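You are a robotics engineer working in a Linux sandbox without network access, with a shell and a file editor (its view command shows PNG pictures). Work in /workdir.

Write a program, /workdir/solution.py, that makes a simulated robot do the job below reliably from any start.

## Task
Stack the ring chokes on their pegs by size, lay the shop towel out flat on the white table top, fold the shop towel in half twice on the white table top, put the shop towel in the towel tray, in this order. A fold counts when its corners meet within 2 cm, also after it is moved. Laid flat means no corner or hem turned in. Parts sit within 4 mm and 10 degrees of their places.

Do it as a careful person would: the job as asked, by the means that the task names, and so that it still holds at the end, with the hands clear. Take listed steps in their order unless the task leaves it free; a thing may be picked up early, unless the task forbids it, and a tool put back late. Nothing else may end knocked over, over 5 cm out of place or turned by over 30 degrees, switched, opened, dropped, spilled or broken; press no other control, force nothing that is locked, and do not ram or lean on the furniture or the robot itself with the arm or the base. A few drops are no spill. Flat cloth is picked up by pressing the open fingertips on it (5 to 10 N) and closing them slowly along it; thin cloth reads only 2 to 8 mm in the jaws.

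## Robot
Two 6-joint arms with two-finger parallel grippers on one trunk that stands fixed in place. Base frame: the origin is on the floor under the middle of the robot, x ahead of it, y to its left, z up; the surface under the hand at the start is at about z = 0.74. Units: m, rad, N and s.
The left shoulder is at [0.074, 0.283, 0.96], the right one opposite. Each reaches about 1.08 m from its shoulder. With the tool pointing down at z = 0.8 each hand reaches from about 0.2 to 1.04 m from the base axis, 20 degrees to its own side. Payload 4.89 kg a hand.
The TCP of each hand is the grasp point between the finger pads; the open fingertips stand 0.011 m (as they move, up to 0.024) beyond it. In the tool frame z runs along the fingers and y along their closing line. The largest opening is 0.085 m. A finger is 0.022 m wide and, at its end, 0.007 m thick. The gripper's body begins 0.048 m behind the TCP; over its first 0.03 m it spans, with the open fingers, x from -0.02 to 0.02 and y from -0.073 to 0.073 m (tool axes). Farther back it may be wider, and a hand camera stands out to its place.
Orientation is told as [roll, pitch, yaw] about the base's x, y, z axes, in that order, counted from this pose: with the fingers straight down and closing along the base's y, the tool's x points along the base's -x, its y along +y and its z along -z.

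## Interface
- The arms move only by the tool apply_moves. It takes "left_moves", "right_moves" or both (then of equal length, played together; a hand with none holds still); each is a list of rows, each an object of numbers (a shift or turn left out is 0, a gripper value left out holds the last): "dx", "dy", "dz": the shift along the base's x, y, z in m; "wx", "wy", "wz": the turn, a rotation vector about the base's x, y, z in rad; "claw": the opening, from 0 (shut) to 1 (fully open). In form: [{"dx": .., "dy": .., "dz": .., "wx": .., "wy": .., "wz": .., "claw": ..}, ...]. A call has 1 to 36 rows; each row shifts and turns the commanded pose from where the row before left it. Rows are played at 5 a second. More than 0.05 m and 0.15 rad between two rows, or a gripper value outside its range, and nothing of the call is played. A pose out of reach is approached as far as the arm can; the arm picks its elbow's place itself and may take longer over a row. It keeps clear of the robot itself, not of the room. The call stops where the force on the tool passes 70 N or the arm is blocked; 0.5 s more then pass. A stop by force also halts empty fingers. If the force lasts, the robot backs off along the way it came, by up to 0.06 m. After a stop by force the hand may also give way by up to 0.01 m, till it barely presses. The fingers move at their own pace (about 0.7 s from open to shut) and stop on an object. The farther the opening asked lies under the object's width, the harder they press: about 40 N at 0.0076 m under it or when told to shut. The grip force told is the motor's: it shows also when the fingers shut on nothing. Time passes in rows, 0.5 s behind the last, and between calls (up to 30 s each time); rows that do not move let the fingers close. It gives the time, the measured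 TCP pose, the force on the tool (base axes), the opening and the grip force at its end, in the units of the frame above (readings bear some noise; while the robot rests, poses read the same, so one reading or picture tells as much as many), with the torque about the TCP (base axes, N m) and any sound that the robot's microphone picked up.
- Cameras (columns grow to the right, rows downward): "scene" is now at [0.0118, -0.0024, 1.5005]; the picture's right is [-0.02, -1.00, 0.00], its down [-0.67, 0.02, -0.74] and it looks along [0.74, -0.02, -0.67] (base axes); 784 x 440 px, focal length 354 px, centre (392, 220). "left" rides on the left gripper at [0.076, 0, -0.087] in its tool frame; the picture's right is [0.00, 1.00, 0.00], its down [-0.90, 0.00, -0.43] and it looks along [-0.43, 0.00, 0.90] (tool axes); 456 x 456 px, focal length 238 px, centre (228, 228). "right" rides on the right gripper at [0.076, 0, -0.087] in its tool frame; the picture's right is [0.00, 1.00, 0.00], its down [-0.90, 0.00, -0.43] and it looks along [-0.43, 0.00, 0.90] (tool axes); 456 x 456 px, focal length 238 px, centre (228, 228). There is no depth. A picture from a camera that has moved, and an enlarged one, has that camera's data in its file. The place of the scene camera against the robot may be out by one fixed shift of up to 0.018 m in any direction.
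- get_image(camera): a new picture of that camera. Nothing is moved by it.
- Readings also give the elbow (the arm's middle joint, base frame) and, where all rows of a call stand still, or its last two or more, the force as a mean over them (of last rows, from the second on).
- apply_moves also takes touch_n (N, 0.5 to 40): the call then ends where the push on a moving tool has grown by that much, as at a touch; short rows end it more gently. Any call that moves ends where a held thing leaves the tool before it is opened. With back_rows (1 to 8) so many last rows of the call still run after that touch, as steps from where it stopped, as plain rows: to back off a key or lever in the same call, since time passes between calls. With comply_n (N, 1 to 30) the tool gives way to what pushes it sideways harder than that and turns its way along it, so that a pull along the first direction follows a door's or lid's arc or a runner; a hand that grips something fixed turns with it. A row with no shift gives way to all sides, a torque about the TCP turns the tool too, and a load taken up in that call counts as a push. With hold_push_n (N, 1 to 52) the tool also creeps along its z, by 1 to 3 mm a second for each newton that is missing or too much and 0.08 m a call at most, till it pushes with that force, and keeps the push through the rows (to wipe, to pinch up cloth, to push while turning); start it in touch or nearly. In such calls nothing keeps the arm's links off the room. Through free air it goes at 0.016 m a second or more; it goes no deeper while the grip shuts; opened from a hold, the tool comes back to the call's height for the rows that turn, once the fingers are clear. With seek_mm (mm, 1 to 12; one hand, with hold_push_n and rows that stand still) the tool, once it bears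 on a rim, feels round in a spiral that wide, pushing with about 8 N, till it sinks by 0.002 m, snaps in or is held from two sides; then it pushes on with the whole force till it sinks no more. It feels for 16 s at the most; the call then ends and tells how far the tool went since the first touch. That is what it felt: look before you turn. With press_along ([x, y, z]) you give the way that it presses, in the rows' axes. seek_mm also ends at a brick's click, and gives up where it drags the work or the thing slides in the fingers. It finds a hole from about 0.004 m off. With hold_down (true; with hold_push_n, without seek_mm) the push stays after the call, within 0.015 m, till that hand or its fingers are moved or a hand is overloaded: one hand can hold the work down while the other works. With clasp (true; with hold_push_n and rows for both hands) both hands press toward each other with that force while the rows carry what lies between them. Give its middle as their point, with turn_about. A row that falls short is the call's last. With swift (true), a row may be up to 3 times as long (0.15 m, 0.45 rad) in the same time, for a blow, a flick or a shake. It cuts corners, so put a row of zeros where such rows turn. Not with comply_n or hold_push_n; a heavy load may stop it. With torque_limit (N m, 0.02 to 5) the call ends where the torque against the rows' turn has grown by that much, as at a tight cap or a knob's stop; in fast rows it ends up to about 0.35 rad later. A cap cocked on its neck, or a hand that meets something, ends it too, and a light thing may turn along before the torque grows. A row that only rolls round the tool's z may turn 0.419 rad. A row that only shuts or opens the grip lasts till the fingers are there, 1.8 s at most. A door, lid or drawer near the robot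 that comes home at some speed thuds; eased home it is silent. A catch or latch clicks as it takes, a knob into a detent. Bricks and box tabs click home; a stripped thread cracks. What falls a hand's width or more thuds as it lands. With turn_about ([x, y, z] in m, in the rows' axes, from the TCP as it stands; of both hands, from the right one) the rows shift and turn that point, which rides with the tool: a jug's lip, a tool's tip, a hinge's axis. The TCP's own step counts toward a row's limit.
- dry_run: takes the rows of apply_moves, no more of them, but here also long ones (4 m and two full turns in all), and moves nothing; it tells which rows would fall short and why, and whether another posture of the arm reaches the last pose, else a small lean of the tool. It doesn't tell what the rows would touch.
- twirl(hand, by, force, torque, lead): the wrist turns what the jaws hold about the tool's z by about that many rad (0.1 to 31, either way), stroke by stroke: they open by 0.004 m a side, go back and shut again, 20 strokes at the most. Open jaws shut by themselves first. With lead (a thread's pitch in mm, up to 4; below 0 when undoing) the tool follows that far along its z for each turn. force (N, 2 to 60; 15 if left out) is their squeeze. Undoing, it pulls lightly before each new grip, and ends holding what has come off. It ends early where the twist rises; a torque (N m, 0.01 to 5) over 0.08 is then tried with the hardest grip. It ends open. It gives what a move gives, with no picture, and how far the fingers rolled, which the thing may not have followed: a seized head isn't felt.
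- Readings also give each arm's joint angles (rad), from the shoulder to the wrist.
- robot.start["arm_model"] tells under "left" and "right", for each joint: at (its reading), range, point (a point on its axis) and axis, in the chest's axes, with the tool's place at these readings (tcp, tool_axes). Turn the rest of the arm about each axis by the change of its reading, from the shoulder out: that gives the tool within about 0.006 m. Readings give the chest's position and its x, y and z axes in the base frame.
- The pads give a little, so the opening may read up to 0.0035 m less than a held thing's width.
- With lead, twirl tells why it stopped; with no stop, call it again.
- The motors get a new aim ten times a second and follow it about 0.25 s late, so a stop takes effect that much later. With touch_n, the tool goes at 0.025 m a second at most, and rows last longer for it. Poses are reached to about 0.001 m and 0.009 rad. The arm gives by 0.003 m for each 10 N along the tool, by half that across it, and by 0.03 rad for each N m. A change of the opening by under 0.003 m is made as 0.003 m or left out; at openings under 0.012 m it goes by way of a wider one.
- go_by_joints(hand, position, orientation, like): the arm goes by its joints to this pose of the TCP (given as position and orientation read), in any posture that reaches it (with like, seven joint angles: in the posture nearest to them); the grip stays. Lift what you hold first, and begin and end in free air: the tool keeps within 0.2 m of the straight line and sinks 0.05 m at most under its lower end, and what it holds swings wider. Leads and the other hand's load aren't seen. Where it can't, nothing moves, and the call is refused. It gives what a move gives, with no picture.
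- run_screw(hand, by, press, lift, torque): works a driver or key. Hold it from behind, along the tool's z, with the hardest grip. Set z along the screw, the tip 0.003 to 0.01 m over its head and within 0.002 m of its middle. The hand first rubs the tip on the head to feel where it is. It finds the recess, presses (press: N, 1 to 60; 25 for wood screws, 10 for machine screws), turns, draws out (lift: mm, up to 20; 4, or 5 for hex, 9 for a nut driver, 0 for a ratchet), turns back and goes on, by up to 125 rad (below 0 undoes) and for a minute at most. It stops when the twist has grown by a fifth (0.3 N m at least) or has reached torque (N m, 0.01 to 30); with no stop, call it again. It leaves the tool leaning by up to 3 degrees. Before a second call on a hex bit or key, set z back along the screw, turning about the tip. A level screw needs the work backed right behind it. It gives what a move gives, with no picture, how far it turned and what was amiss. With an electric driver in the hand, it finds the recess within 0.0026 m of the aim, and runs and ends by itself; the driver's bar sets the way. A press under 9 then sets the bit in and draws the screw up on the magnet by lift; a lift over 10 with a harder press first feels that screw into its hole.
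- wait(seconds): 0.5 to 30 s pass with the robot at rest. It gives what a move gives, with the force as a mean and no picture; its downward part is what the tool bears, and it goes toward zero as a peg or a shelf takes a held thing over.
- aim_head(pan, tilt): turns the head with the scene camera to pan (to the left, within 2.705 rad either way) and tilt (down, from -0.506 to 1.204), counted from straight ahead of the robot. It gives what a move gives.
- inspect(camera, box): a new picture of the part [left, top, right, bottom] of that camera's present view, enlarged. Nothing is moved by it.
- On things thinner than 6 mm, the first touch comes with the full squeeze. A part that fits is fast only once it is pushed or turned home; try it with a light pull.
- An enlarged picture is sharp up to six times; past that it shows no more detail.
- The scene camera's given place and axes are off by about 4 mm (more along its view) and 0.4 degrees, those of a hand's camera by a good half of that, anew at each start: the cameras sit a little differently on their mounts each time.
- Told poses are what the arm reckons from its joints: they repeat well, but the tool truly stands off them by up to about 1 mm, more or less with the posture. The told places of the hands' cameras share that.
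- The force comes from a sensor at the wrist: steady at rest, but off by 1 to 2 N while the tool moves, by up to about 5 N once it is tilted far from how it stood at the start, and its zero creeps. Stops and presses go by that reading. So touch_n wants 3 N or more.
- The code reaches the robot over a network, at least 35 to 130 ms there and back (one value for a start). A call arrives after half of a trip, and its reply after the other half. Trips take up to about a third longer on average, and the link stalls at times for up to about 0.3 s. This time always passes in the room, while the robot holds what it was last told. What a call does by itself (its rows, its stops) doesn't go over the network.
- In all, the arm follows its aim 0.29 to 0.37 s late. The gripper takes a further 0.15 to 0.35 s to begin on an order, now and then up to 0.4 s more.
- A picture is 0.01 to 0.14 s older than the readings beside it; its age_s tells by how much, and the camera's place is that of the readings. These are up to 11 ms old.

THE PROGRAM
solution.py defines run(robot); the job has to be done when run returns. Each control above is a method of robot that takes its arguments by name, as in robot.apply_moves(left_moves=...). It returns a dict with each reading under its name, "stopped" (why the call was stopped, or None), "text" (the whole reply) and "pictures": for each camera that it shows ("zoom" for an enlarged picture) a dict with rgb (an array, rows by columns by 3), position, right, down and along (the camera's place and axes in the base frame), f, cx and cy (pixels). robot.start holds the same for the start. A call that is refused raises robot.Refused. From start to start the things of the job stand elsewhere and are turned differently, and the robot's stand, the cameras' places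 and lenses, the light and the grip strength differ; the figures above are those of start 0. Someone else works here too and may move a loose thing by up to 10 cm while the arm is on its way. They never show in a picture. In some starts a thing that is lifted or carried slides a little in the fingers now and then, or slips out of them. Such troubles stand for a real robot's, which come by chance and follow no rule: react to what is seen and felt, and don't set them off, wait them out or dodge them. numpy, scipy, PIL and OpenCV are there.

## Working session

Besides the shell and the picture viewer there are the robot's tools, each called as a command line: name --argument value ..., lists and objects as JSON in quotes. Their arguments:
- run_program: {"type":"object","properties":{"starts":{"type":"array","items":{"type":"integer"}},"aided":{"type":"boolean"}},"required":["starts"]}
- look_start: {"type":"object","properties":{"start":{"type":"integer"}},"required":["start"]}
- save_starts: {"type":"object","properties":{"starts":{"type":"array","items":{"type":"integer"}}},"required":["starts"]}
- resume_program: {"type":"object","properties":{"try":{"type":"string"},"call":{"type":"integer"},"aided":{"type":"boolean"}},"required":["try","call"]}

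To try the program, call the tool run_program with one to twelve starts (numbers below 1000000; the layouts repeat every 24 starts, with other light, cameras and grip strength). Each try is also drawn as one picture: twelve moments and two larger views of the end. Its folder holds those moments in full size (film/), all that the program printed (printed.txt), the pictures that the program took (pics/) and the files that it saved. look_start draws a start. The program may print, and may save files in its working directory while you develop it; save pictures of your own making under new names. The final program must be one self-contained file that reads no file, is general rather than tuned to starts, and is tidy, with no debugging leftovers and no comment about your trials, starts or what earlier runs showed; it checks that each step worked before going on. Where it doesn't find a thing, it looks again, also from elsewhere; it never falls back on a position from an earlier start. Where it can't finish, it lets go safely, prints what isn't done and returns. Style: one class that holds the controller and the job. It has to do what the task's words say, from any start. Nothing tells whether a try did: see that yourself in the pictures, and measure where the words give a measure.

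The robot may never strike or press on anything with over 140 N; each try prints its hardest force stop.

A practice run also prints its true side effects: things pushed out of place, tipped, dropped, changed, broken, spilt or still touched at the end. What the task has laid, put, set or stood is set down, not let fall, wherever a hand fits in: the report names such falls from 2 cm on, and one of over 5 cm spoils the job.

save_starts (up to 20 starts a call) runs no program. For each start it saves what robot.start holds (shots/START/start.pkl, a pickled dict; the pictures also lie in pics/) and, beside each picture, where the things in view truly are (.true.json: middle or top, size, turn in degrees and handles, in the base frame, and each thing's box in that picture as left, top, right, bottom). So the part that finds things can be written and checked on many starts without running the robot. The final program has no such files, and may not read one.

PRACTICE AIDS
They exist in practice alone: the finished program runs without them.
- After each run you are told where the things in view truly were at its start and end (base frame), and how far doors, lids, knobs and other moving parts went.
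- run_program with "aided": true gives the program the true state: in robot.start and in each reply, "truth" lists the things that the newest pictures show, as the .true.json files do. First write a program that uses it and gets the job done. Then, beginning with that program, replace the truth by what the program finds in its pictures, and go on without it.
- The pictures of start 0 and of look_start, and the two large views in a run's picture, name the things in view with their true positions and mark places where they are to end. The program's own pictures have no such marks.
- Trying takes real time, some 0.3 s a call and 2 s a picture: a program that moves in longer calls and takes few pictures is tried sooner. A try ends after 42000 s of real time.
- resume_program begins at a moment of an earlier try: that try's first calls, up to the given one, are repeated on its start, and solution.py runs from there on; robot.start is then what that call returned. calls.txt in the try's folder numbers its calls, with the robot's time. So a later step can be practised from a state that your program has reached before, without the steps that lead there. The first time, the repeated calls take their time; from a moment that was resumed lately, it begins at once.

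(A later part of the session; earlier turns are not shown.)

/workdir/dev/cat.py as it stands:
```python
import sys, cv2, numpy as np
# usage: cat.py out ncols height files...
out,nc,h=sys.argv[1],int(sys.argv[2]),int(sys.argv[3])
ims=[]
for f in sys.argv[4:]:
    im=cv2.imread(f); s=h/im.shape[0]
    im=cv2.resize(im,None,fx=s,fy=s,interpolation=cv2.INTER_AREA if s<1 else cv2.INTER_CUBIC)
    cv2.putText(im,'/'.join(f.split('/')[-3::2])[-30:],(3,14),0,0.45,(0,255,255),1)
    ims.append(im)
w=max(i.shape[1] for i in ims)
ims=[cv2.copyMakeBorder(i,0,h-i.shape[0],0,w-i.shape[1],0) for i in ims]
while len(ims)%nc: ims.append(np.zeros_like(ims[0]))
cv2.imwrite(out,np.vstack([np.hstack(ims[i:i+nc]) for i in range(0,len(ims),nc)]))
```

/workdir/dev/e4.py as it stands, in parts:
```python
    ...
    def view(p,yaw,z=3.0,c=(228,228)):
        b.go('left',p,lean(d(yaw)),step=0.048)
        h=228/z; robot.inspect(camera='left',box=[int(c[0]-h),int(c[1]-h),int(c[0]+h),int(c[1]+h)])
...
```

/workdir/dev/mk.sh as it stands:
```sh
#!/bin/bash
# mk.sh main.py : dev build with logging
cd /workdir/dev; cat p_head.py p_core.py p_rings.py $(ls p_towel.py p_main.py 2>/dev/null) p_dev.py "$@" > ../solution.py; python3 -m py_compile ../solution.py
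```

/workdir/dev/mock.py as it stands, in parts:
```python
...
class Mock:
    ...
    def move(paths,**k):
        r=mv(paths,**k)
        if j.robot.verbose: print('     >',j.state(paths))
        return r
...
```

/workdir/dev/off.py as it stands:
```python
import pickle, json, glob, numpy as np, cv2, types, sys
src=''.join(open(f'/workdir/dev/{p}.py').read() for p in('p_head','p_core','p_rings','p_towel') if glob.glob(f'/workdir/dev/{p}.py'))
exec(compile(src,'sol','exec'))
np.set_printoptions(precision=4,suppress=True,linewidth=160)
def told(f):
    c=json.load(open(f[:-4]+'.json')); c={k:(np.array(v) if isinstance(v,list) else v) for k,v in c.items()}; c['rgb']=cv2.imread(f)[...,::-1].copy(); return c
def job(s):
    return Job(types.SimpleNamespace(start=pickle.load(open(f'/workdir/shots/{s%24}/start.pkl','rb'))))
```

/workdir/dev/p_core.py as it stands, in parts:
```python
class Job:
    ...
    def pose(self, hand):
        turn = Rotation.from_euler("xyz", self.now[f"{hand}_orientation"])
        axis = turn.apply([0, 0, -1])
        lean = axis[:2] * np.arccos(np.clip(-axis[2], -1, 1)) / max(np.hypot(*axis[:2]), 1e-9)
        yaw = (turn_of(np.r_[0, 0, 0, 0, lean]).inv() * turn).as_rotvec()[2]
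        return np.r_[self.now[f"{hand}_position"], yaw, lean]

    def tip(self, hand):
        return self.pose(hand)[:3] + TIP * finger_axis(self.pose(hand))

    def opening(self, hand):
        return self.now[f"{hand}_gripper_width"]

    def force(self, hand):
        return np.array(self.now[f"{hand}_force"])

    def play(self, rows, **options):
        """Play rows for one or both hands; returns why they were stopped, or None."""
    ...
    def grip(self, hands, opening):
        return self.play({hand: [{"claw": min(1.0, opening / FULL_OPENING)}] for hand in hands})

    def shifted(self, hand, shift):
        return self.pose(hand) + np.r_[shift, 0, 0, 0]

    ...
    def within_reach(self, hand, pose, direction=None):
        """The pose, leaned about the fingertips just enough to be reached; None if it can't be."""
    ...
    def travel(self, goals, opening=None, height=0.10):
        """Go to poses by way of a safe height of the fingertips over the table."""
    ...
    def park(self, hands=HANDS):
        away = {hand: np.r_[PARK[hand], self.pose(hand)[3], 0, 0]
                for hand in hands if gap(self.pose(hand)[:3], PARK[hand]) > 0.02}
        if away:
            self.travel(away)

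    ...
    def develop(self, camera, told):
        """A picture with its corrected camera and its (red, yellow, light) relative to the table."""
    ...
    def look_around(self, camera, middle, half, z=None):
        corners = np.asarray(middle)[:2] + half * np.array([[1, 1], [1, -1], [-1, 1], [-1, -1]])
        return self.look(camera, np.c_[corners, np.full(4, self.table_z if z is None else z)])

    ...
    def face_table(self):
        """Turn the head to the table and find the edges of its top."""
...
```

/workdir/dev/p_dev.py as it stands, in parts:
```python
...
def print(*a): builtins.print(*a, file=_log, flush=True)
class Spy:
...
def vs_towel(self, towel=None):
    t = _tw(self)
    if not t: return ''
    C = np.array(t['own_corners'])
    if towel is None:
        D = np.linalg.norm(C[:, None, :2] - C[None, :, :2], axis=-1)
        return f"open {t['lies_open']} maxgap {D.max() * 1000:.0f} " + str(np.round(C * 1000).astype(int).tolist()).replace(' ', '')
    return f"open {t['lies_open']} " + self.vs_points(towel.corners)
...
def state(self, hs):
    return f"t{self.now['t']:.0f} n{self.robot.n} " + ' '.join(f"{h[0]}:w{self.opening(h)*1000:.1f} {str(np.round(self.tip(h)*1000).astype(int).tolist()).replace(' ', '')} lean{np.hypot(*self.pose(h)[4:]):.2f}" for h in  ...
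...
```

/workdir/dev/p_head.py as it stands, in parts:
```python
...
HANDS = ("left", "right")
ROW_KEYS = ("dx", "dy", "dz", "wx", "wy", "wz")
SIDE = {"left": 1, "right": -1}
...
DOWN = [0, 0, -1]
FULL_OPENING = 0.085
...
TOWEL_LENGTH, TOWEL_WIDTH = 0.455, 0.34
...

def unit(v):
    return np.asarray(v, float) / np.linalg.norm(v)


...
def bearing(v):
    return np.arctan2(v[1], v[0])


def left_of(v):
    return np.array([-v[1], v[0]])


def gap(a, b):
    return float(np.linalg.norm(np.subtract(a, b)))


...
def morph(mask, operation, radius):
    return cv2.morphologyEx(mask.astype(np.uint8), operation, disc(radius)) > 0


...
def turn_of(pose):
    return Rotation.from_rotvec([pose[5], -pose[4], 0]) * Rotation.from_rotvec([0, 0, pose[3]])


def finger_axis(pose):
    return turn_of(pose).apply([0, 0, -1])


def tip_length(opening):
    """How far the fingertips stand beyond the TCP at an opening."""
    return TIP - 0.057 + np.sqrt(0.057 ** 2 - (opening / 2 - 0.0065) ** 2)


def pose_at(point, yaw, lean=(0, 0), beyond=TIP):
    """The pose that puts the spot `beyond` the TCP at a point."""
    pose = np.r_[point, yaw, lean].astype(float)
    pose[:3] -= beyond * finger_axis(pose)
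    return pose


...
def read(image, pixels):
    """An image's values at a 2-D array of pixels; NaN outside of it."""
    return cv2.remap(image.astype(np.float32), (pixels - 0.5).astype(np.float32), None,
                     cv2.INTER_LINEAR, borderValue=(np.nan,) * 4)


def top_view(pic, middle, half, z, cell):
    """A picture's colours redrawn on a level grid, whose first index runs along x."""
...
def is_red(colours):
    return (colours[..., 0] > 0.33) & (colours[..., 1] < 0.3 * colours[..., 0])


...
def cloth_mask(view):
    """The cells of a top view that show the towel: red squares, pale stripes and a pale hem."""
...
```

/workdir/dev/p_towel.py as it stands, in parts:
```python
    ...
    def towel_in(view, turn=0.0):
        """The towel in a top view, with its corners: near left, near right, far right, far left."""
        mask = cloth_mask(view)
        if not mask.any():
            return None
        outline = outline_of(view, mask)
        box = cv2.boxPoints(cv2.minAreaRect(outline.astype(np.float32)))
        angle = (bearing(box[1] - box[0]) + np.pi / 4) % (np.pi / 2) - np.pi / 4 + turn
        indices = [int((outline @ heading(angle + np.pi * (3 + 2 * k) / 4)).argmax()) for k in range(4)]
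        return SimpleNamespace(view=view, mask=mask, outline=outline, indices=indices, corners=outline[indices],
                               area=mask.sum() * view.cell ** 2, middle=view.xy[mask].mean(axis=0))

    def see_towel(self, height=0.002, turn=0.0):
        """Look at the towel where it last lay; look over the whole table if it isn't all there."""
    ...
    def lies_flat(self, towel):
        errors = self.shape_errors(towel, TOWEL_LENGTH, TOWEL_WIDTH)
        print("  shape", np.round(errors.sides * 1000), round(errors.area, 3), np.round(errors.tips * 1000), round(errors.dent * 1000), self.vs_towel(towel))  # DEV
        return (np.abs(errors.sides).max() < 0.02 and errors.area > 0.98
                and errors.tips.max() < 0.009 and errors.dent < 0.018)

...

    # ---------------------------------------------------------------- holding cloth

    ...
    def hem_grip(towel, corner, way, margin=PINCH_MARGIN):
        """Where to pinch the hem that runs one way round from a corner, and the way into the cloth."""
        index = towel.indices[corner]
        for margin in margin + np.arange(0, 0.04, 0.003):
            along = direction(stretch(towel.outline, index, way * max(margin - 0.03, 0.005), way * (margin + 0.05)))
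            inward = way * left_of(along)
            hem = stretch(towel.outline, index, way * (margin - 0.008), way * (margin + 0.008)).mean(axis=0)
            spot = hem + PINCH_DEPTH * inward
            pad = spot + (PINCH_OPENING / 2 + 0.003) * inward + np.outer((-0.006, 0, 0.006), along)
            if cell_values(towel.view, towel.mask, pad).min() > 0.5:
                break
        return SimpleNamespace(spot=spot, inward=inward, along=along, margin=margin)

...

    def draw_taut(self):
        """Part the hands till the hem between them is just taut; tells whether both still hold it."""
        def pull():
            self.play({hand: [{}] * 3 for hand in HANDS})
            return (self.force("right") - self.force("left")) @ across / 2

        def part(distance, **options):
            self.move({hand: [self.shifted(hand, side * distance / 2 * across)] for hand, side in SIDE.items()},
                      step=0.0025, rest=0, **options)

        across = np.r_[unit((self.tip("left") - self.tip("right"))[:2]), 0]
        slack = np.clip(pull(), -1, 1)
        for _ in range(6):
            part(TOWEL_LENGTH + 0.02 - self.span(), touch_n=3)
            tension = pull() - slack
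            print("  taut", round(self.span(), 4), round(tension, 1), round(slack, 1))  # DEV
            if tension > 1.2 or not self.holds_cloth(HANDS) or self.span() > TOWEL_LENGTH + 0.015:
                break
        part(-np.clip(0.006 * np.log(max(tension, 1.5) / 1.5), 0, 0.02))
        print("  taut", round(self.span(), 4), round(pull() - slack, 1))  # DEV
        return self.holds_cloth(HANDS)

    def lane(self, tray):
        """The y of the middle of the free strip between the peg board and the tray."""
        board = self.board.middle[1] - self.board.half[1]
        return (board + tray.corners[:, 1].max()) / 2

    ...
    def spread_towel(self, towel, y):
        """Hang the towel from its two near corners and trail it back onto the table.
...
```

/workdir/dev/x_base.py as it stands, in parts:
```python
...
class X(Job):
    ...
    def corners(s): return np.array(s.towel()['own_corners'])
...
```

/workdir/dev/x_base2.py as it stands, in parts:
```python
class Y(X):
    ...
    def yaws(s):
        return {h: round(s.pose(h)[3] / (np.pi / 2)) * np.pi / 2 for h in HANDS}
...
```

View /workdir/dev/v.png

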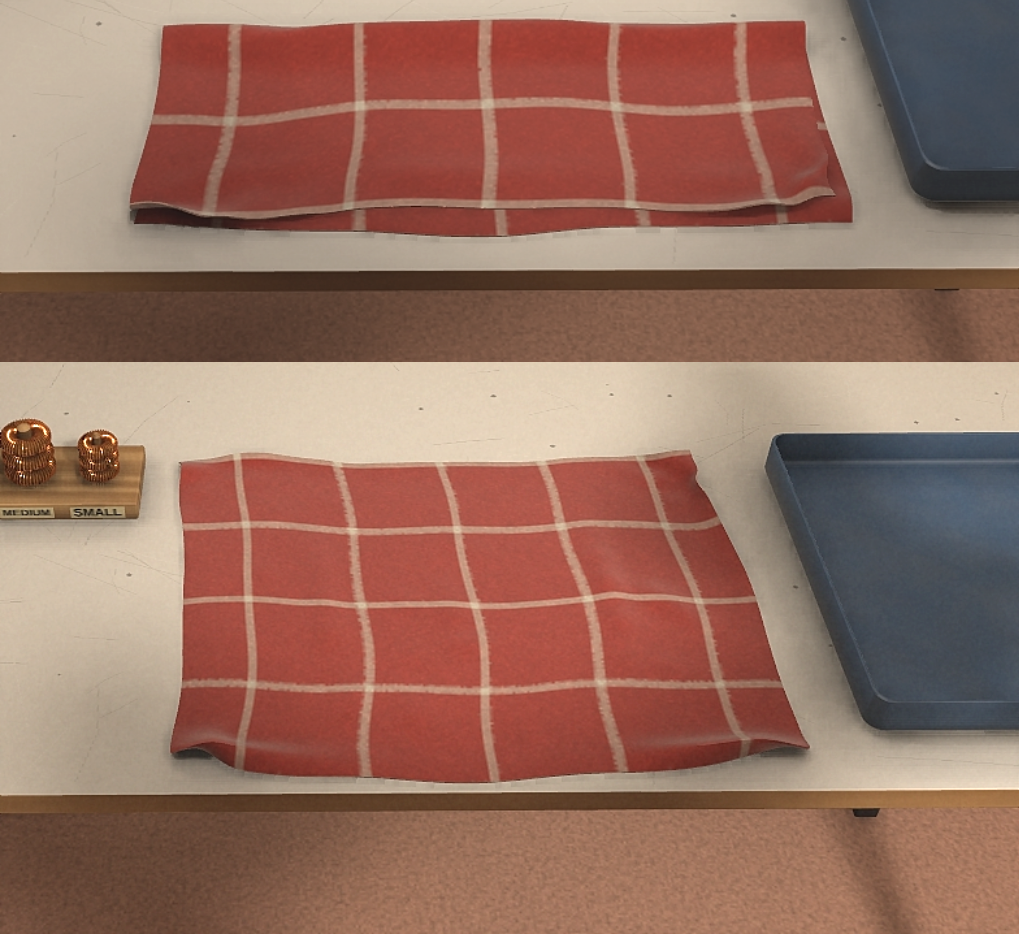

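```bash
cd /workdir; cp dev/p_towel.py dev/old_towel_pinch.py
cat > dev/x4.py <<'E'
def rows_to(job, hand, poses):
    P = [job.pose(hand)] + poses
    return [dict(zip(ROW_KEYS, map(float, np.r_[b[:3] - a[:3], (turn_of(b) * turn_of(a).inv()).as_rotvec()]))) for a, b in zip(P, P[1:])]
def run(robot):
    job = Job(Spy(robot)); job.face_table()
    for h in HANDS:
        job.move({h: [np.r_[job.pose(h)[:3], -SIDE[h] * np.pi / 2, 0, 0]]})
    for tilt in (1.4, 1.2):
      for yl, yr in ((0.09, -0.35), (-0.02, -0.24), (-0.05, -0.21), (0.42, -0.13), (0.42, -0.05)):
        R = {}
        for h, y in (('left', yl), ('right', yr)):
            yaw = -SIDE[h] * np.pi / 2
            R[h + '_moves'] = rows_to(job, h, [pose_at((0.54, y, 0.86), yaw, (0.7, 0)), pose_at((0.53, y, 0.80), yaw, (tilt, 0)), pose_at((0.53, y, 0.742), yaw, (tilt, 0)), pose_at((0.594, y, 0.742), yaw, (tilt, 0))] + ([pose_at((0.47, y, 0.76), yaw, (tilt, 0))] if yl > .4 and h == 'right' else [pose_at((0.594, y, 0.76), yaw, (tilt, 0))]))
        print(tilt, yl, yr, robot.dry_run(**R)['text'][:600])
    P = {h: [pose_at((0.54, y, 0.86), -SIDE[h] * np.pi / 2, (0.7, 0)), pose_at((0.53, y, 0.80), -SIDE[h] * np.pi / 2, (1.4, 0)), pose_at((0.55, y, 0.742), -SIDE[h] * np.pi / 2, (1.4, 0))] for h, y in (('left', 0.09), ('right', -0.35))}
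    print(job.move(P, opening=0.05), job.now['text'])
    for c in ('scene', 'left', 'right'): robot.get_image(camera=c)
    job.grip(HANDS, 0.01)
    job.move({h: [job.shifted(h, (0, 0, -0.01))] for h in HANDS})
    for h in HANDS:
        print(job.move({h: [job.shifted(h, (0.07, 0, 0))]}, step=0.004, touch_n=4), job.tip(h), job.force(h))
        job.move({h: [job.shifted(h, (-0.03, 0, 0))]})
E
dev/mk.sh x4.py
```

```text
(no output)
```

run_program --starts '[3]' --aided true

```text
start 3: the program ran to its end; ended at 30 s after 26 calls; force stops 0; side effects: none; picture: runs/014_start3/film.png
truly, at the start (base frame, m): large ring choke middle [0.65, 0.452, 0.749], turned 166.0 degrees; large ring choke middle [0.82, 0.327, 0.749], turned -83.0 degrees; large ring choke middle [0.739, 0.07, 0.749], turned -51.0 degrees; medium ring choke middle [0.647, 0.37, 0.748], turned -44.0 degrees; medium ring choke middle [0.746, 0.186, 0.748], turned -67.0 degrees; medium ring choke middle [0.829, 0.411, 0.748], turned 34.0 degrees; small ring choke middle [0.651, 0.132, 0.746], turned -77.0 degrees; small ring choke middle [0.737, 0.292, 0.746], turned -118.0 degrees; small ring choke middle [0.814, 0.231, 0.746], turned -66.0 degrees; shop towel middle [0.901, -0.111, 0.746], its own corners [[0.751, 0.03, 0.741], [0.721, -0.201, 0.741], [1.046, -0.26, 0.741], [1.077, -0.047, 0.741]], 45% lying open; white table top top [0.89, -0.13, 0.74], turned -90.0 degrees; towel tray top [0.795, -0.535, 0.744], turned -90.0 degrees
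truly, at the end (base frame, m): large ring choke middle [0.739, 0.07, 0.749], turned -51.0 degrees; medium ring choke middle [0.746, 0.186, 0.748], turned -67.0 degrees; small ring choke middle [0.651, 0.132, 0.746], turned -77.0 degrees; small ring choke middle [0.814, 0.231, 0.746], turned -66.0 degrees; shop towel middle [0.901, -0.111, 0.746], its own corners [[0.751, 0.03, 0.741], [0.721, -0.201, 0.741], [1.046, -0.26, 0.741], [1.077, -0.047, 0.741]], 45% lying open; white table top top [0.89, -0.13, 0.74], turned -90.0 degrees; towel tray top [0.795, -0.535, 0.744], turned -90.0 degrees; towel tray middle [0.795, -0.535, 0.757], turned -90.0 degrees
```

```bash
cd /workdir; cat runs/014_start3/log.txt | cut -c1-420; ls runs/014_start3/pics; grep -h '^\[' runs/013_start*/log.txt | cut -c1-60; python3 dev/cat.py dev/v.png 3 440 $(ls runs/014_start3/pics/*.png | tail -3)
```

```text
1.4 0.09 -0.35 right hand would fall short: row 2, 3, 4, 5 (row 2: the arm would meet the robot's body; short by 0.036 m and 0.332 rad; another posture of the arm reaches the last pose)
1.4 -0.02 -0.24 right hand would fall short: row 2, 3, 4, 5 (row 2: joint 4 at its end (1 is at the shoulder); short by 0.018 m and 0.157 rad; another posture of the arm reaches the last pose)
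1.4 -0.05 -0.21 right hand would fall short: row 2, 3, 4, 5 (row 2: joint 4 at its end (1 is at the shoulder); short by 0.013 m and 0.122 rad; another posture of the arm reaches the last pose)
1.4 0.42 -0.13 left hand would fall short: row 2, 3, 4, 5 (row 2: the arm would meet the robot's body; short by 0.04 m and 0.367 rad; another posture of the arm reaches the last pose)
right hand would fall short: row 5 (row 5: joint 4 at its end (1 is at the shoulder); short by 0.053 m and 0.0 rad; no clear posture reaches the last pose from here; it does with the tool turned by [0.035, 0.192, 0.175] rad about the base axes)
1.4 0.42 -0.05 left hand would fall short: row 2, 3, 4, 5 (row 2: the arm would meet the robot's body; short by 0.04 m and 0.367 rad; another posture of the arm reaches the last pose)
right hand would fall short: row 5 (row 5: the arm would meet the robot's body; short by 0.018 m and 0.0 rad; no clear posture reaches the last pose from here; it does with the tool turned by [0.0, 0.524, 0.0] rad about the base axes)
1.2 0.09 -0.35 right hand would fall short: row 2, 3, 4 (row 2: the arm would meet the robot's body; short by 0.023 m and 0.157 rad; another posture of the arm reaches the last pose)
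1.2 -0.02 -0.24 right hand would fall short: row 3 (row 3: joint 4 at its end (1 is at the shoulder); short by 0.04 m and 0.017 rad; another posture of the arm reaches the last pose)
1.2 -0.05 -0.21 every row is in reach
1.2 0.42 -0.13 left hand would fall short: row 2, 3, 4, 5 (row 2: the arm would meet the robot's body; short by 0.029 m and 0.192 rad; another posture of the arm reaches the last pose)
right hand would fall short: row 5 (row 5: the arm would meet the robot's body; short by 0.026 m and 0.0 rad; no clear posture reaches the last pose from here; it does with the tool turned by [0.087, 0.0, 0.244] rad about the base axes)
1.2 0.42 -0.05 left hand would fall short: row 2, 3, 4, 5 (row 2: the arm would meet the robot's body; short by 0.029 m and 0.192 rad; another posture of the arm reaches the last pose)
right hand would fall short: row 5 (row 5: the arm would meet the robot's body; short by 0.025 m and 0.0 rad; no clear posture reaches the last pose from here; it does with the tool turned by [-0.14, 0.367, -0.349] rad about the base axes)
   ! 7 right hand out of reach, approached as far as the arm can: row 11 (row 11: the arm would meet the robot's body; short by 0.006 m and 0.052 rad)
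None t: 15.4
left_position: [0.5141, 0.0907, 0.8347]
left_orientation: [1.121, 0.003, -1.572]
left_force: [2.4, 3.3, 0.0]
left_wrist_torque: [-0.16, 0.14, -0.42]
left_gripper_width: 0.0503
left_grasp_force: 0.0
left_joint angles: [0.611, 0.834, 0.0, 2.265, 4.138, 2.114, -1.279]
left_elbow: [0.314, 0.2341, 1.246]
right_position: [0.5144, -0.3501, 0.8388]
right_orientation: [-1.063, 0.004, 1.571]
right_force: [-2.4, -1.0, -2.1]
right_wrist_torque: [0.13, -0.41, 0.04]
right_gripper_width: 0.0503
right_grasp_force: 0.2
right_joint angles: [-0.274, 0.901, 0.0, 2.686, 4.636, 1.333, -1.71]
right_elbow: [0.383, -0.5038, 1.224]
right hand out of reach, approached as far as the arm can: row 11 (row 11: the arm would meet the robot's body; short by 0.006 m and 0.052 rad)
left joints allow a turn about the tool's z of: [1.745, -4.189]
right joints allow a turn about the tool's z of: [4.712, -1.222]
chest position: [0.0002, -0.0003, 0.9602]
chest axes: [[1.0, 0.0, -0.0002], [0.0, 1.0, 0.0002], [0.0002, -0.0002, 1.0]]
head pan, tilt: [0.0, 0.749]
   ! 9 right hand out of reach, approached as far as the arm can: row 1 (row 1: the arm would meet the robot's body; short by 0.006 m and 0.0 rad)
None [0.6051 0.0907 0.8138] [ 1.3  3.2 -0.1]
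None [ 0.6061 -0.35    0.8229] [-2.2 -0.5 -2. ]
000_left.json
000_left.png
000_right.json
000_right.png
000_scene.json
000_scene.png
005_scene.json
005_scene.png
020_scene.json
020_scene.png
021_left.json
021_left.png
022_right.json
022_right.png
[ 0.592 -0.776  1.184  0.512]
[ 0.596 -0.772  1.184  0.512]
[ 0.596 -0.728  1.192  0.568]
[ 0.6   -0.768  1.188  0.512]
[ 0.6   -0.716  1.18   0.56 ]
[ 0.592 -0.78   1.18   0.512]
[ 0.596 -0.772  1.188  0.512]
[ 0.596 -0.772  1.188  0.516]
[ 0.596 -0.764  1.18   0.512]
[ 0.596 -0.768  1.184  0.512]
```

View /workdir/dev/v.png

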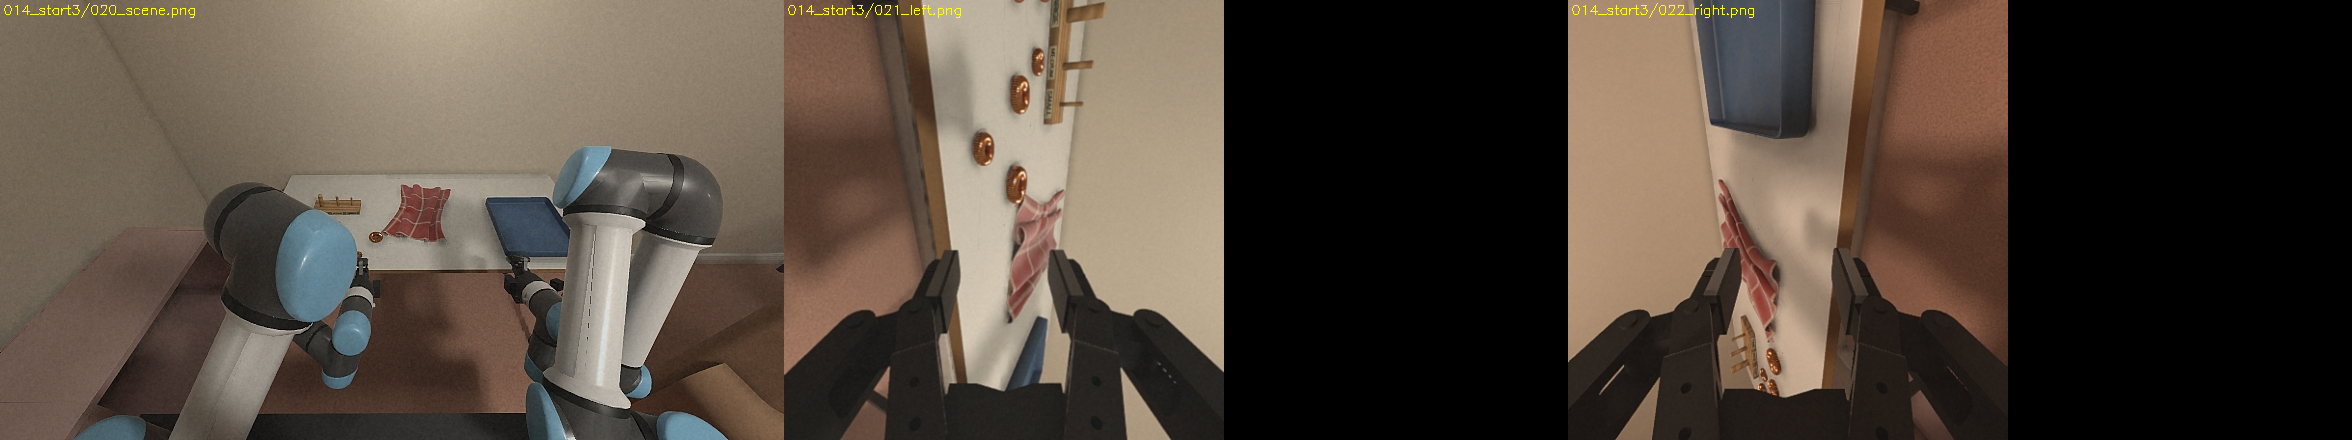

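```bash
cd /workdir; python3 - <<'E'
old=open('dev/old_towel_pinch.py').read()
see=old[:old.index("    # ---------------------------------------------------------------- holding cloth")]
taut=old[old.index("    def draw_taut(self):"):old.index("    def lane(self, tray):")]
new=see+'''    # ---------------------------------------------------------------- sliding cloth

    def drag(self, spots, yaws, opening, pivot, stages):
        """Press the fingertips on the towel and slide it so that a pivot passes (place, turn) stages."""
        self.park([hand for hand in HANDS if hand not in spots])
        beyond = tip_length(max(opening, 0.013))
        self.travel({hand: self.reaching(hand, pose_at(np.r_[spot, self.table_z + 0.03], yaws[hand], beyond=beyond))
                     for hand, spot in spots.items()}, opening=opening, height=0.07)
        press = dict(hold_push_n=self.P.get('push', 4), press_along=DOWN)
        self.play({hand: [{}] * 10 for hand in spots}, **press)
        print("  press", self.state(spots), [round(self.force(h)[2], 1) for h in spots])  # DEV
        places, turns = np.array([pivot] + [place for place, _ in stages]), [0] + [turn for _, turn in stages]
        rows = np.maximum(np.linalg.norm(np.diff(places, axis=0), axis=1) / 0.015, np.abs(np.diff(turns)) / 0.08)
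        marks = np.r_[0, np.cumsum(np.ceil(rows + 1e-6))]
        paths = {hand: [] for hand in spots}
        for row in np.arange(marks[-1]) + 1:
            x, y, turn = (np.interp(row, marks, part) for part in (*places.T, turns))
            for hand, spot in spots.items():
                paths[hand].append(self.pose(hand) + np.r_[(x, y) + turned(spot - pivot, turn) - spot, 0, turn, 0, 0])
        self.move(paths, rest=2, **press)
        self.move({hand: [self.shifted(hand, (0, 0, 0.03))] for hand in spots}, step=0.015, rest=0)
        self.park()

    def hem_spots(self, towel, parts):
        """The points of the near hem at some distances from its left end; below zero, from its right end."""
        hem = np.roll(towel.outline, -towel.indices[0], axis=0)[:(towel.indices[1] - towel.indices[0]) % len(towel.outline)]
        ys = [towel.corners[0, 1] - part if part > 0 else towel.corners[1, 1] - part for part in parts]
        return [hem[np.argsort(np.abs(hem[:, 1] - y))[:12]].mean(axis=0) for y in ys]

    def overhangs(self, spots):
        return all(abs(self.edge - OVERHANG - spot[0]) < 0.008 for spot in spots)

    def bring_corners_over(self, y):
        """Slide the open towel till its near corners stand out past the table's edge."""
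        for _ in range(4):
            towel = self.see_towel()
            ends = self.hem_spots(towel, (MARGIN, -MARGIN))
            print("  ends", np.round(np.ravel(ends) * 1000), self.vs_towel(towel))  # DEV
            if self.overhangs(ends):
                return towel
            across = unit(ends[0] - ends[1])
            inner = towel.view.xy[ndimage.distance_transform_edt(towel.mask) * towel.view.cell > 0.018]
            inner = inner[(inner - ends[0]) @ -left_of(across) > OVERHANG + 0.02]
            spots = {hand: inner[np.linalg.norm(inner - end + 0.05 * left_of(across), axis=1).argmin()]
                     for hand, end in zip(HANDS, ends)}
            turn = np.pi / 2 - bearing(across)
            self.drag(spots, {hand: -side * np.pi / 2 - turn for hand, side in SIDE.items()}, 0,
                      np.mean(ends, axis=0), [((self.edge - OVERHANG, y), turn)])
        raise RuntimeError("the shop towel could not be slid to the table's edge")

    def bring_end_over(self, way, y, height):
        """Turn the folded towel till the end that lies some way stands out past the table's edge."""
        for _ in range(4):
            towel = self.see_towel(height)
            ends = (towel.corners + np.roll(towel.corners, -1, axis=0)) / 2
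            middle = towel.corners.mean(axis=0)
            end = ends[((ends - middle) @ way / np.linalg.norm(ends - middle, axis=1)).argmax()]
            turn = (np.pi - bearing(end - middle) + 1) % (2 * np.pi) - 1
            print("  end", np.round(end * 1000), round(turn, 3), self.vs_towel(), np.round(towel.corners * 1000).astype(int).tolist())  # DEV
            if self.overhangs([end]) and abs(turn) < 0.06:
                return towel
            goal = np.array([self.edge - OVERHANG + gap(end, middle), y])
            stages = [(goal, turn)]
            if abs(turn) > 0.3:
                radius = np.linalg.norm(towel.corners - middle, axis=1).max()
                room = np.array([self.edge + radius, min(self.lane, self.tray.corners[:, 1].max() + radius + 0.03)])
                stages = [(room, 0), (room, turn)] + stages
            self.drag({"right": middle}, {"right": np.pi / 2 - turn}, FULL_OPENING, middle, stages)
            way = np.array([-1, 0])
        raise RuntimeError("the folded towel could not be slid to the table's edge")

    # ---------------------------------------------------------------- holding cloth

    def reaching(self, hand, pose):
        reached = self.within_reach(hand, pose)
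        if reached is None:
            raise RuntimeError(f"{np.round(pose[:3], 2)} is out of the {hand} hand's reach")
        return reached

    def holds_cloth(self, hands):
        return all(0.0003 < self.opening(hand) < 0.02 for hand in hands)

    def take_hem(self, spots):
        """Shut the fingers on the faces of a hem that stands out past the edge; tells whether all hold it."""
        poses = {hand: pose_at((min(spot[0] + BITE, self.edge - 0.002), spot[1], self.table_z + 0.004),
                               -SIDE[hand] * np.pi / 2, (HEM_LEAN, 0)) for hand, spot in spots.items()}
        self.travel({hand: pose - (0.015, 0, 0, 0, 0, 0) for hand, pose in poses.items()}, opening=0.07, height=0.06)
        self.move({hand: [pose] for hand, pose in poses.items()}, step=0.01, rest=0)
        self.play({hand: [{"claw": claw} for claw in (0.6, 0.45, 0.3, 0.15, 0, 0)] for hand in spots})
        self.grip(spots, 0)
        for hand in spots: self.look_around(hand, self.tip(hand), 0.06)  # DEV
        print("  take", self.state(spots), self.vs_towel())  # DEV
        return self.holds_cloth(spots)

    def lead(self, paths, step=0.03, rest=1):
        """Carry cloth with the fingertips through (point, yaw, lean) marks; tells whether it is still held."""
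        poses = {hand: [self.reaching(hand, pose_at(*mark)) for mark in marks] for hand, marks in paths.items()}
        return not self.move(poses, step=step, rest=rest) and self.holds_cloth(paths)

    def let_go(self, hands, sweep=0.0):
        """Open the fingers low over the table, so that the hem sinks flat, and draw them back."""
        self.grip(hands, self.P.get('w', 0.05))
        self.move({hand: [self.shifted(hand, (sweep, 0, 0) - 0.04 * finger_axis(self.pose(hand)))] for hand in hands},
                  step=0.015, rest=0)

    def put_down(self, hands):
        print("  put down", self.state(hands))  # DEV
        self.lead({hand: [(np.r_[self.tip(hand)[:2], self.table_z + 0.01], self.pose(hand)[3], (0, 0))] for hand in hands})
        self.let_go(hands)

    # ---------------------------------------------------------------- laying the towel flat

    def span(self):
        return gap(self.tip("left")[:2], self.tip("right")[:2])

    def abreast(self, marks, y, span):
        """The paths of two hands that hold a hem across the table, from (x, height, lean) marks."""
        return {hand: [((x, y + side * span / 2, self.table_z + height), -side * np.pi / 2, (lean, 0))
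                       for x, height, lean in marks] for hand, side in SIDE.items()}

'''+taut+'''    def spread_towel(self):
        """Hang the towel from its two near corners and trail it onto the table, away from the robot."""
        towel = self.bring_corners_over(self.lane)
        if not self.take_hem(dict(zip(HANDS, self.hem_spots(towel, (MARGIN, -MARGIN))))):
            self.grip(HANDS, 0.07)
            return
        y = (self.tip("left") + self.tip("right"))[1] / 2
        lifted = self.abreast([(self.edge, 0.035, 0.8), (self.edge + 0.03, 0.08, 0)], y, self.span() - 0.005)
        if not (self.lead(lifted) and self.draw_taut()):
            self.put_down(HANDS)
            return
        span, drop = self.span(), TOWEL_WIDTH - BITE
        start = self.edge + 0.02
        held = self.lead(self.abreast([(start + 0.03, drop + 0.05, 0), (start, drop + 0.045, 0)], self.lane, span), step=0.04, rest=3)
        print("  hang", self.state(HANDS))  # DEV
        marks = [(start + part * drop, height * drop + self.P.get('h', 0.01), 0) for part, height in TRAIL]
        if held and self.lead(self.abreast(marks, self.lane, span)):
            self.let_go(HANDS, self.P.get('sweep', 0))
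        else:
            self.put_down(HANDS)

    def lay_flat(self):
        """Spread the towel till it is seen to lie flat."""
        for _ in range(self.P.get('passes', 6)):
            self.spread_towel()
            self.park()
            if self.lies_flat(self.see_towel()):
                return
        print("ERR not flat")  # DEV

    # ---------------------------------------------------------------- folding

    def fold(self, towel, spots):
        """Take the near hem at some spots and lay its corners on the far ones; tells whether it was carried over."""
        if not self.take_hem(spots):
            self.grip(spots, 0.07)
            return False
        near, far = towel.corners[:2], towel.corners[:1:-1]
        across, laid = unit(near[0] - near[1]), unit(far[0] - far[1])
        radius = gap(near.mean(axis=0), far.mean(axis=0)) / 2 - BITE
        paths = {}
        for hand in spots:
            start = self.tip(hand)[:2]
            offset = start - near.mean(axis=0)
            end = far.mean(axis=0) + (offset @ across) * laid - (offset @ left_of(across) - self.P.get('short', 0.004)) * left_of(laid)
            turn = bearing(laid) - bearing(across)
            paths[hand] = [(np.r_[start + part * (end - start), self.table_z + self.P.get('h', 0.01) + 0.002 * len(HANDS) / len(spots) + rise * radius],
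                            self.pose(hand)[3] + part * turn, (lean, 0)) for part, rise, lean in ARCH]
        if not self.lead(paths):
            self.put_down(spots)
            return False
        self.look_around("scene", far.mean(axis=0), 0.25 if len(spots) > 1 else 0.12); print("  over", self.state(spots), self.vs_towel())  # DEV
        self.let_go(spots, self.P.get('sweep', 0))
        return True

    def put_in_tray(self, packet):
        """Take the folded towel by its hems and trail it into the tray, toward the robot."""
        if not self.take_hem({"right": self.hem_spots(packet, [-self.P.get('m3', 0.075)])[0]}):
            self.grip(["right"], 0.07)
            return False
        start, tray = self.tip("right")[:2], self.tray
        drop = TOWEL_LENGTH / 2 - BITE
        middle = tray.middle + (start[1] - packet.middle[1]) * left_of(tray.along)
        first, last = middle + (TOWEL_LENGTH / 4) * tray.along, middle - (TOWEL_LENGTH / 4 - BITE) * tray.along
        yaw = bearing(tray.along) + np.pi / 2
        marks = [(np.r_[start, self.table_z + 0.04], np.pi / 2, (0.9, 0)),
                 (np.r_[start + (0.06, 0), self.table_z + 0.14], np.pi / 2, (0.5, 0)),
                 (np.r_[start + (0.14, 0), self.table_z + drop + 0.07], np.pi / 2, (0, 0)),
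                 (np.r_[first, self.table_z + drop + 0.07], yaw, (0, 0))]
        held = self.lead({"right": marks}, rest=3)
        self.look_around("scene", first, 0.2, 0.85); print("  hang", self.state(["right"]), self.vs_towel())  # DEV
        marks = [(np.r_[first + (last - first) * part, self.table_z + height * drop + 0.018], yaw,
                  self.P.get('t3', 0.45) * min(1, 2 * part) * tray.along) for part, height in TRAIL]
        if not (held and self.lead({"right": marks}, step=0.02)):
            self.put_down(["right"])
            return False
        self.look_around("scene", tray.middle, 0.17); print("  over", self.state(["right"]), self.vs_towel())  # DEV
        self.let_go(["right"], -0.01)
        return True
'''
new=new.replace("mask = cloth_mask(view)\n        if not mask.any()","mask = cloth_mask(view)\n        if not mask.any()")
open('dev/p_towel.py','w').write(new)
h=open('dev/p_head.py').read()
a=h.index("PINCH_OPENING"); b=h.index("\n\ndef unit")
h=h[:a]+'''OVERHANG = 0.028                               # of a hem past the table's edge, to be taken by its faces
BITE = 0.022                                   # cloth between the pads
MARGIN = 0.022                                 # along a hem, from the corner to the pads' middle
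HEM_LEAN = 1.0
# Trailing hanging cloth onto a surface: (part of the way, part of the height).
TRAIL = ((0.015, 1.01), (0.14, 0.93), (0.26, 0.85), (0.57, 0.56), (0.86, 0.2), (0.965, 0.045), (1, 0))
# Carrying a hem over a fold: (part of the way, height over the fold's radius, lean).
ARCH = ((0, 0.08, 0.95), (0.15, 0.42, 0.6), (0.42, 0.72, 0.1), (0.6, 0.72, 0), (0.88, 0.28, 0), (1, 0, 0))
'''+h[b:]
h=h.replace('''def gap(a, b):''','''def turned(v, angle):
    return np.cos(angle) * np.asarray(v) + np.sin(angle) * left_of(v)


def gap(a, b):''')
open('dev/p_head.py','w').write(h)
E
cat > dev/t11.py <<'E'
from off import *
for s,f in ((0,'271'),(1,'290'),(3,'250'),(23,'277')):
    j=job(s); j.table=np.array([[.6,-.77],[1.18,.51]]); j.develop('scene',j.scene)
    pic=j.develop('scene',told(f'runs/013_start{s}/pics/{f}_zoom.png'))
    v=top_view(pic,(.6,-.42),(.06,.01),.74,.002)
    print(s); print(np.round(np.nanmean(v.colours,axis=1)[4:40:3].T,2))
    v=top_view(pic,(.8,-.13),.25,.74,.002); m=morph(is_red(v.colours),cv2.MORPH_ERODE,2); print(np.percentile(v.colours[m],[5,50,95],axis=0).round(2).tolist())
    st=morph(is_red(v.colours),cv2.MORPH_CLOSE,5)&~morph(is_red(v.colours),cv2.MORPH_DILATE,1); print(np.percentile(v.colours[st],[5,50,95],axis=0).round(2).tolist())
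E
python3 dev/t11.py
```

```text
0
[[ 0.24  0.23  0.23  0.24  0.24  0.23  0.24  0.25  0.14 -0.01 -0.   -0.01]
 [ 0.1   0.1   0.11  0.1   0.1   0.1   0.3   0.31  0.16 -0.01 -0.01 -0.01]
 [-0.3  -0.31 -0.31 -0.32 -0.32 -0.35 -0.28 -0.31 -0.16  0.08  0.06  0.02]]
[[0.55, 0.01, -0.36], [0.61, 0.03, -0.2], [0.69, 0.05, -0.15]]
[[0.09, 0.03, -0.22], [0.19, 0.04, -0.06], [0.21, 0.05, 0.01]]
1
[[ 0.24  0.24  0.23  0.24  0.24  0.24  0.24  0.24  0.11 -0.01 -0.01 -0.01]
 [ 0.1   0.1   0.1   0.1   0.1   0.1   0.3   0.31  0.13 -0.01 -0.01 -0.01]
 [-0.21 -0.2  -0.21 -0.23 -0.23 -0.24 -0.22 -0.25 -0.03  0.07  0.03 -0.01]]
[[0.56, 0.01, -0.44], [0.62, 0.03, -0.2], [0.68, 0.05, -0.15]]
[[0.08, 0.03, -0.29], [0.19, 0.04, -0.06], [0.21, 0.05, -0.0]]
3
[[ 0.24  0.24  0.24  0.24  0.25  0.18 -0.   -0.01 -0.   -0.01 -0.   -0.  ]
 [ 0.1   0.11  0.1   0.28  0.32  0.24 -0.01 -0.01 -0.01 -0.01 -0.02 -0.01]
 [-0.27 -0.27 -0.27 -0.32 -0.34 -0.29  0.03 -0.01 -0.03 -0.08 -0.13 -0.16]]
[[0.57, 0.01, -0.48], [0.64, 0.03, -0.23], [0.72, 0.06, -0.18]]
[[0.08, 0.03, -0.32], [0.19, 0.04, -0.08], [0.22, 0.05, -0.01]]
23
[[ 0.25  0.25  0.25  0.26  0.27  0.11  0.   -0.   -0.   -0.   -0.   -0.  ]
 [ 0.11  0.11  0.11  0.31  0.31  0.11 -0.01 -0.01 -0.01 -0.01 -0.01 -0.01]
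 [-0.41 -0.41 -0.4  -0.47 -0.51 -0.22 -0.08 -0.13 -0.18 -0.23 -0.25 -0.31]]
[[0.61, 0.02, -0.43], [0.66, 0.04, -0.27], [0.79, 0.07, -0.22]]
[[0.08, 0.03, -0.34], [0.19, 0.04, -0.14], [0.21, 0.05, -0.08]]
```

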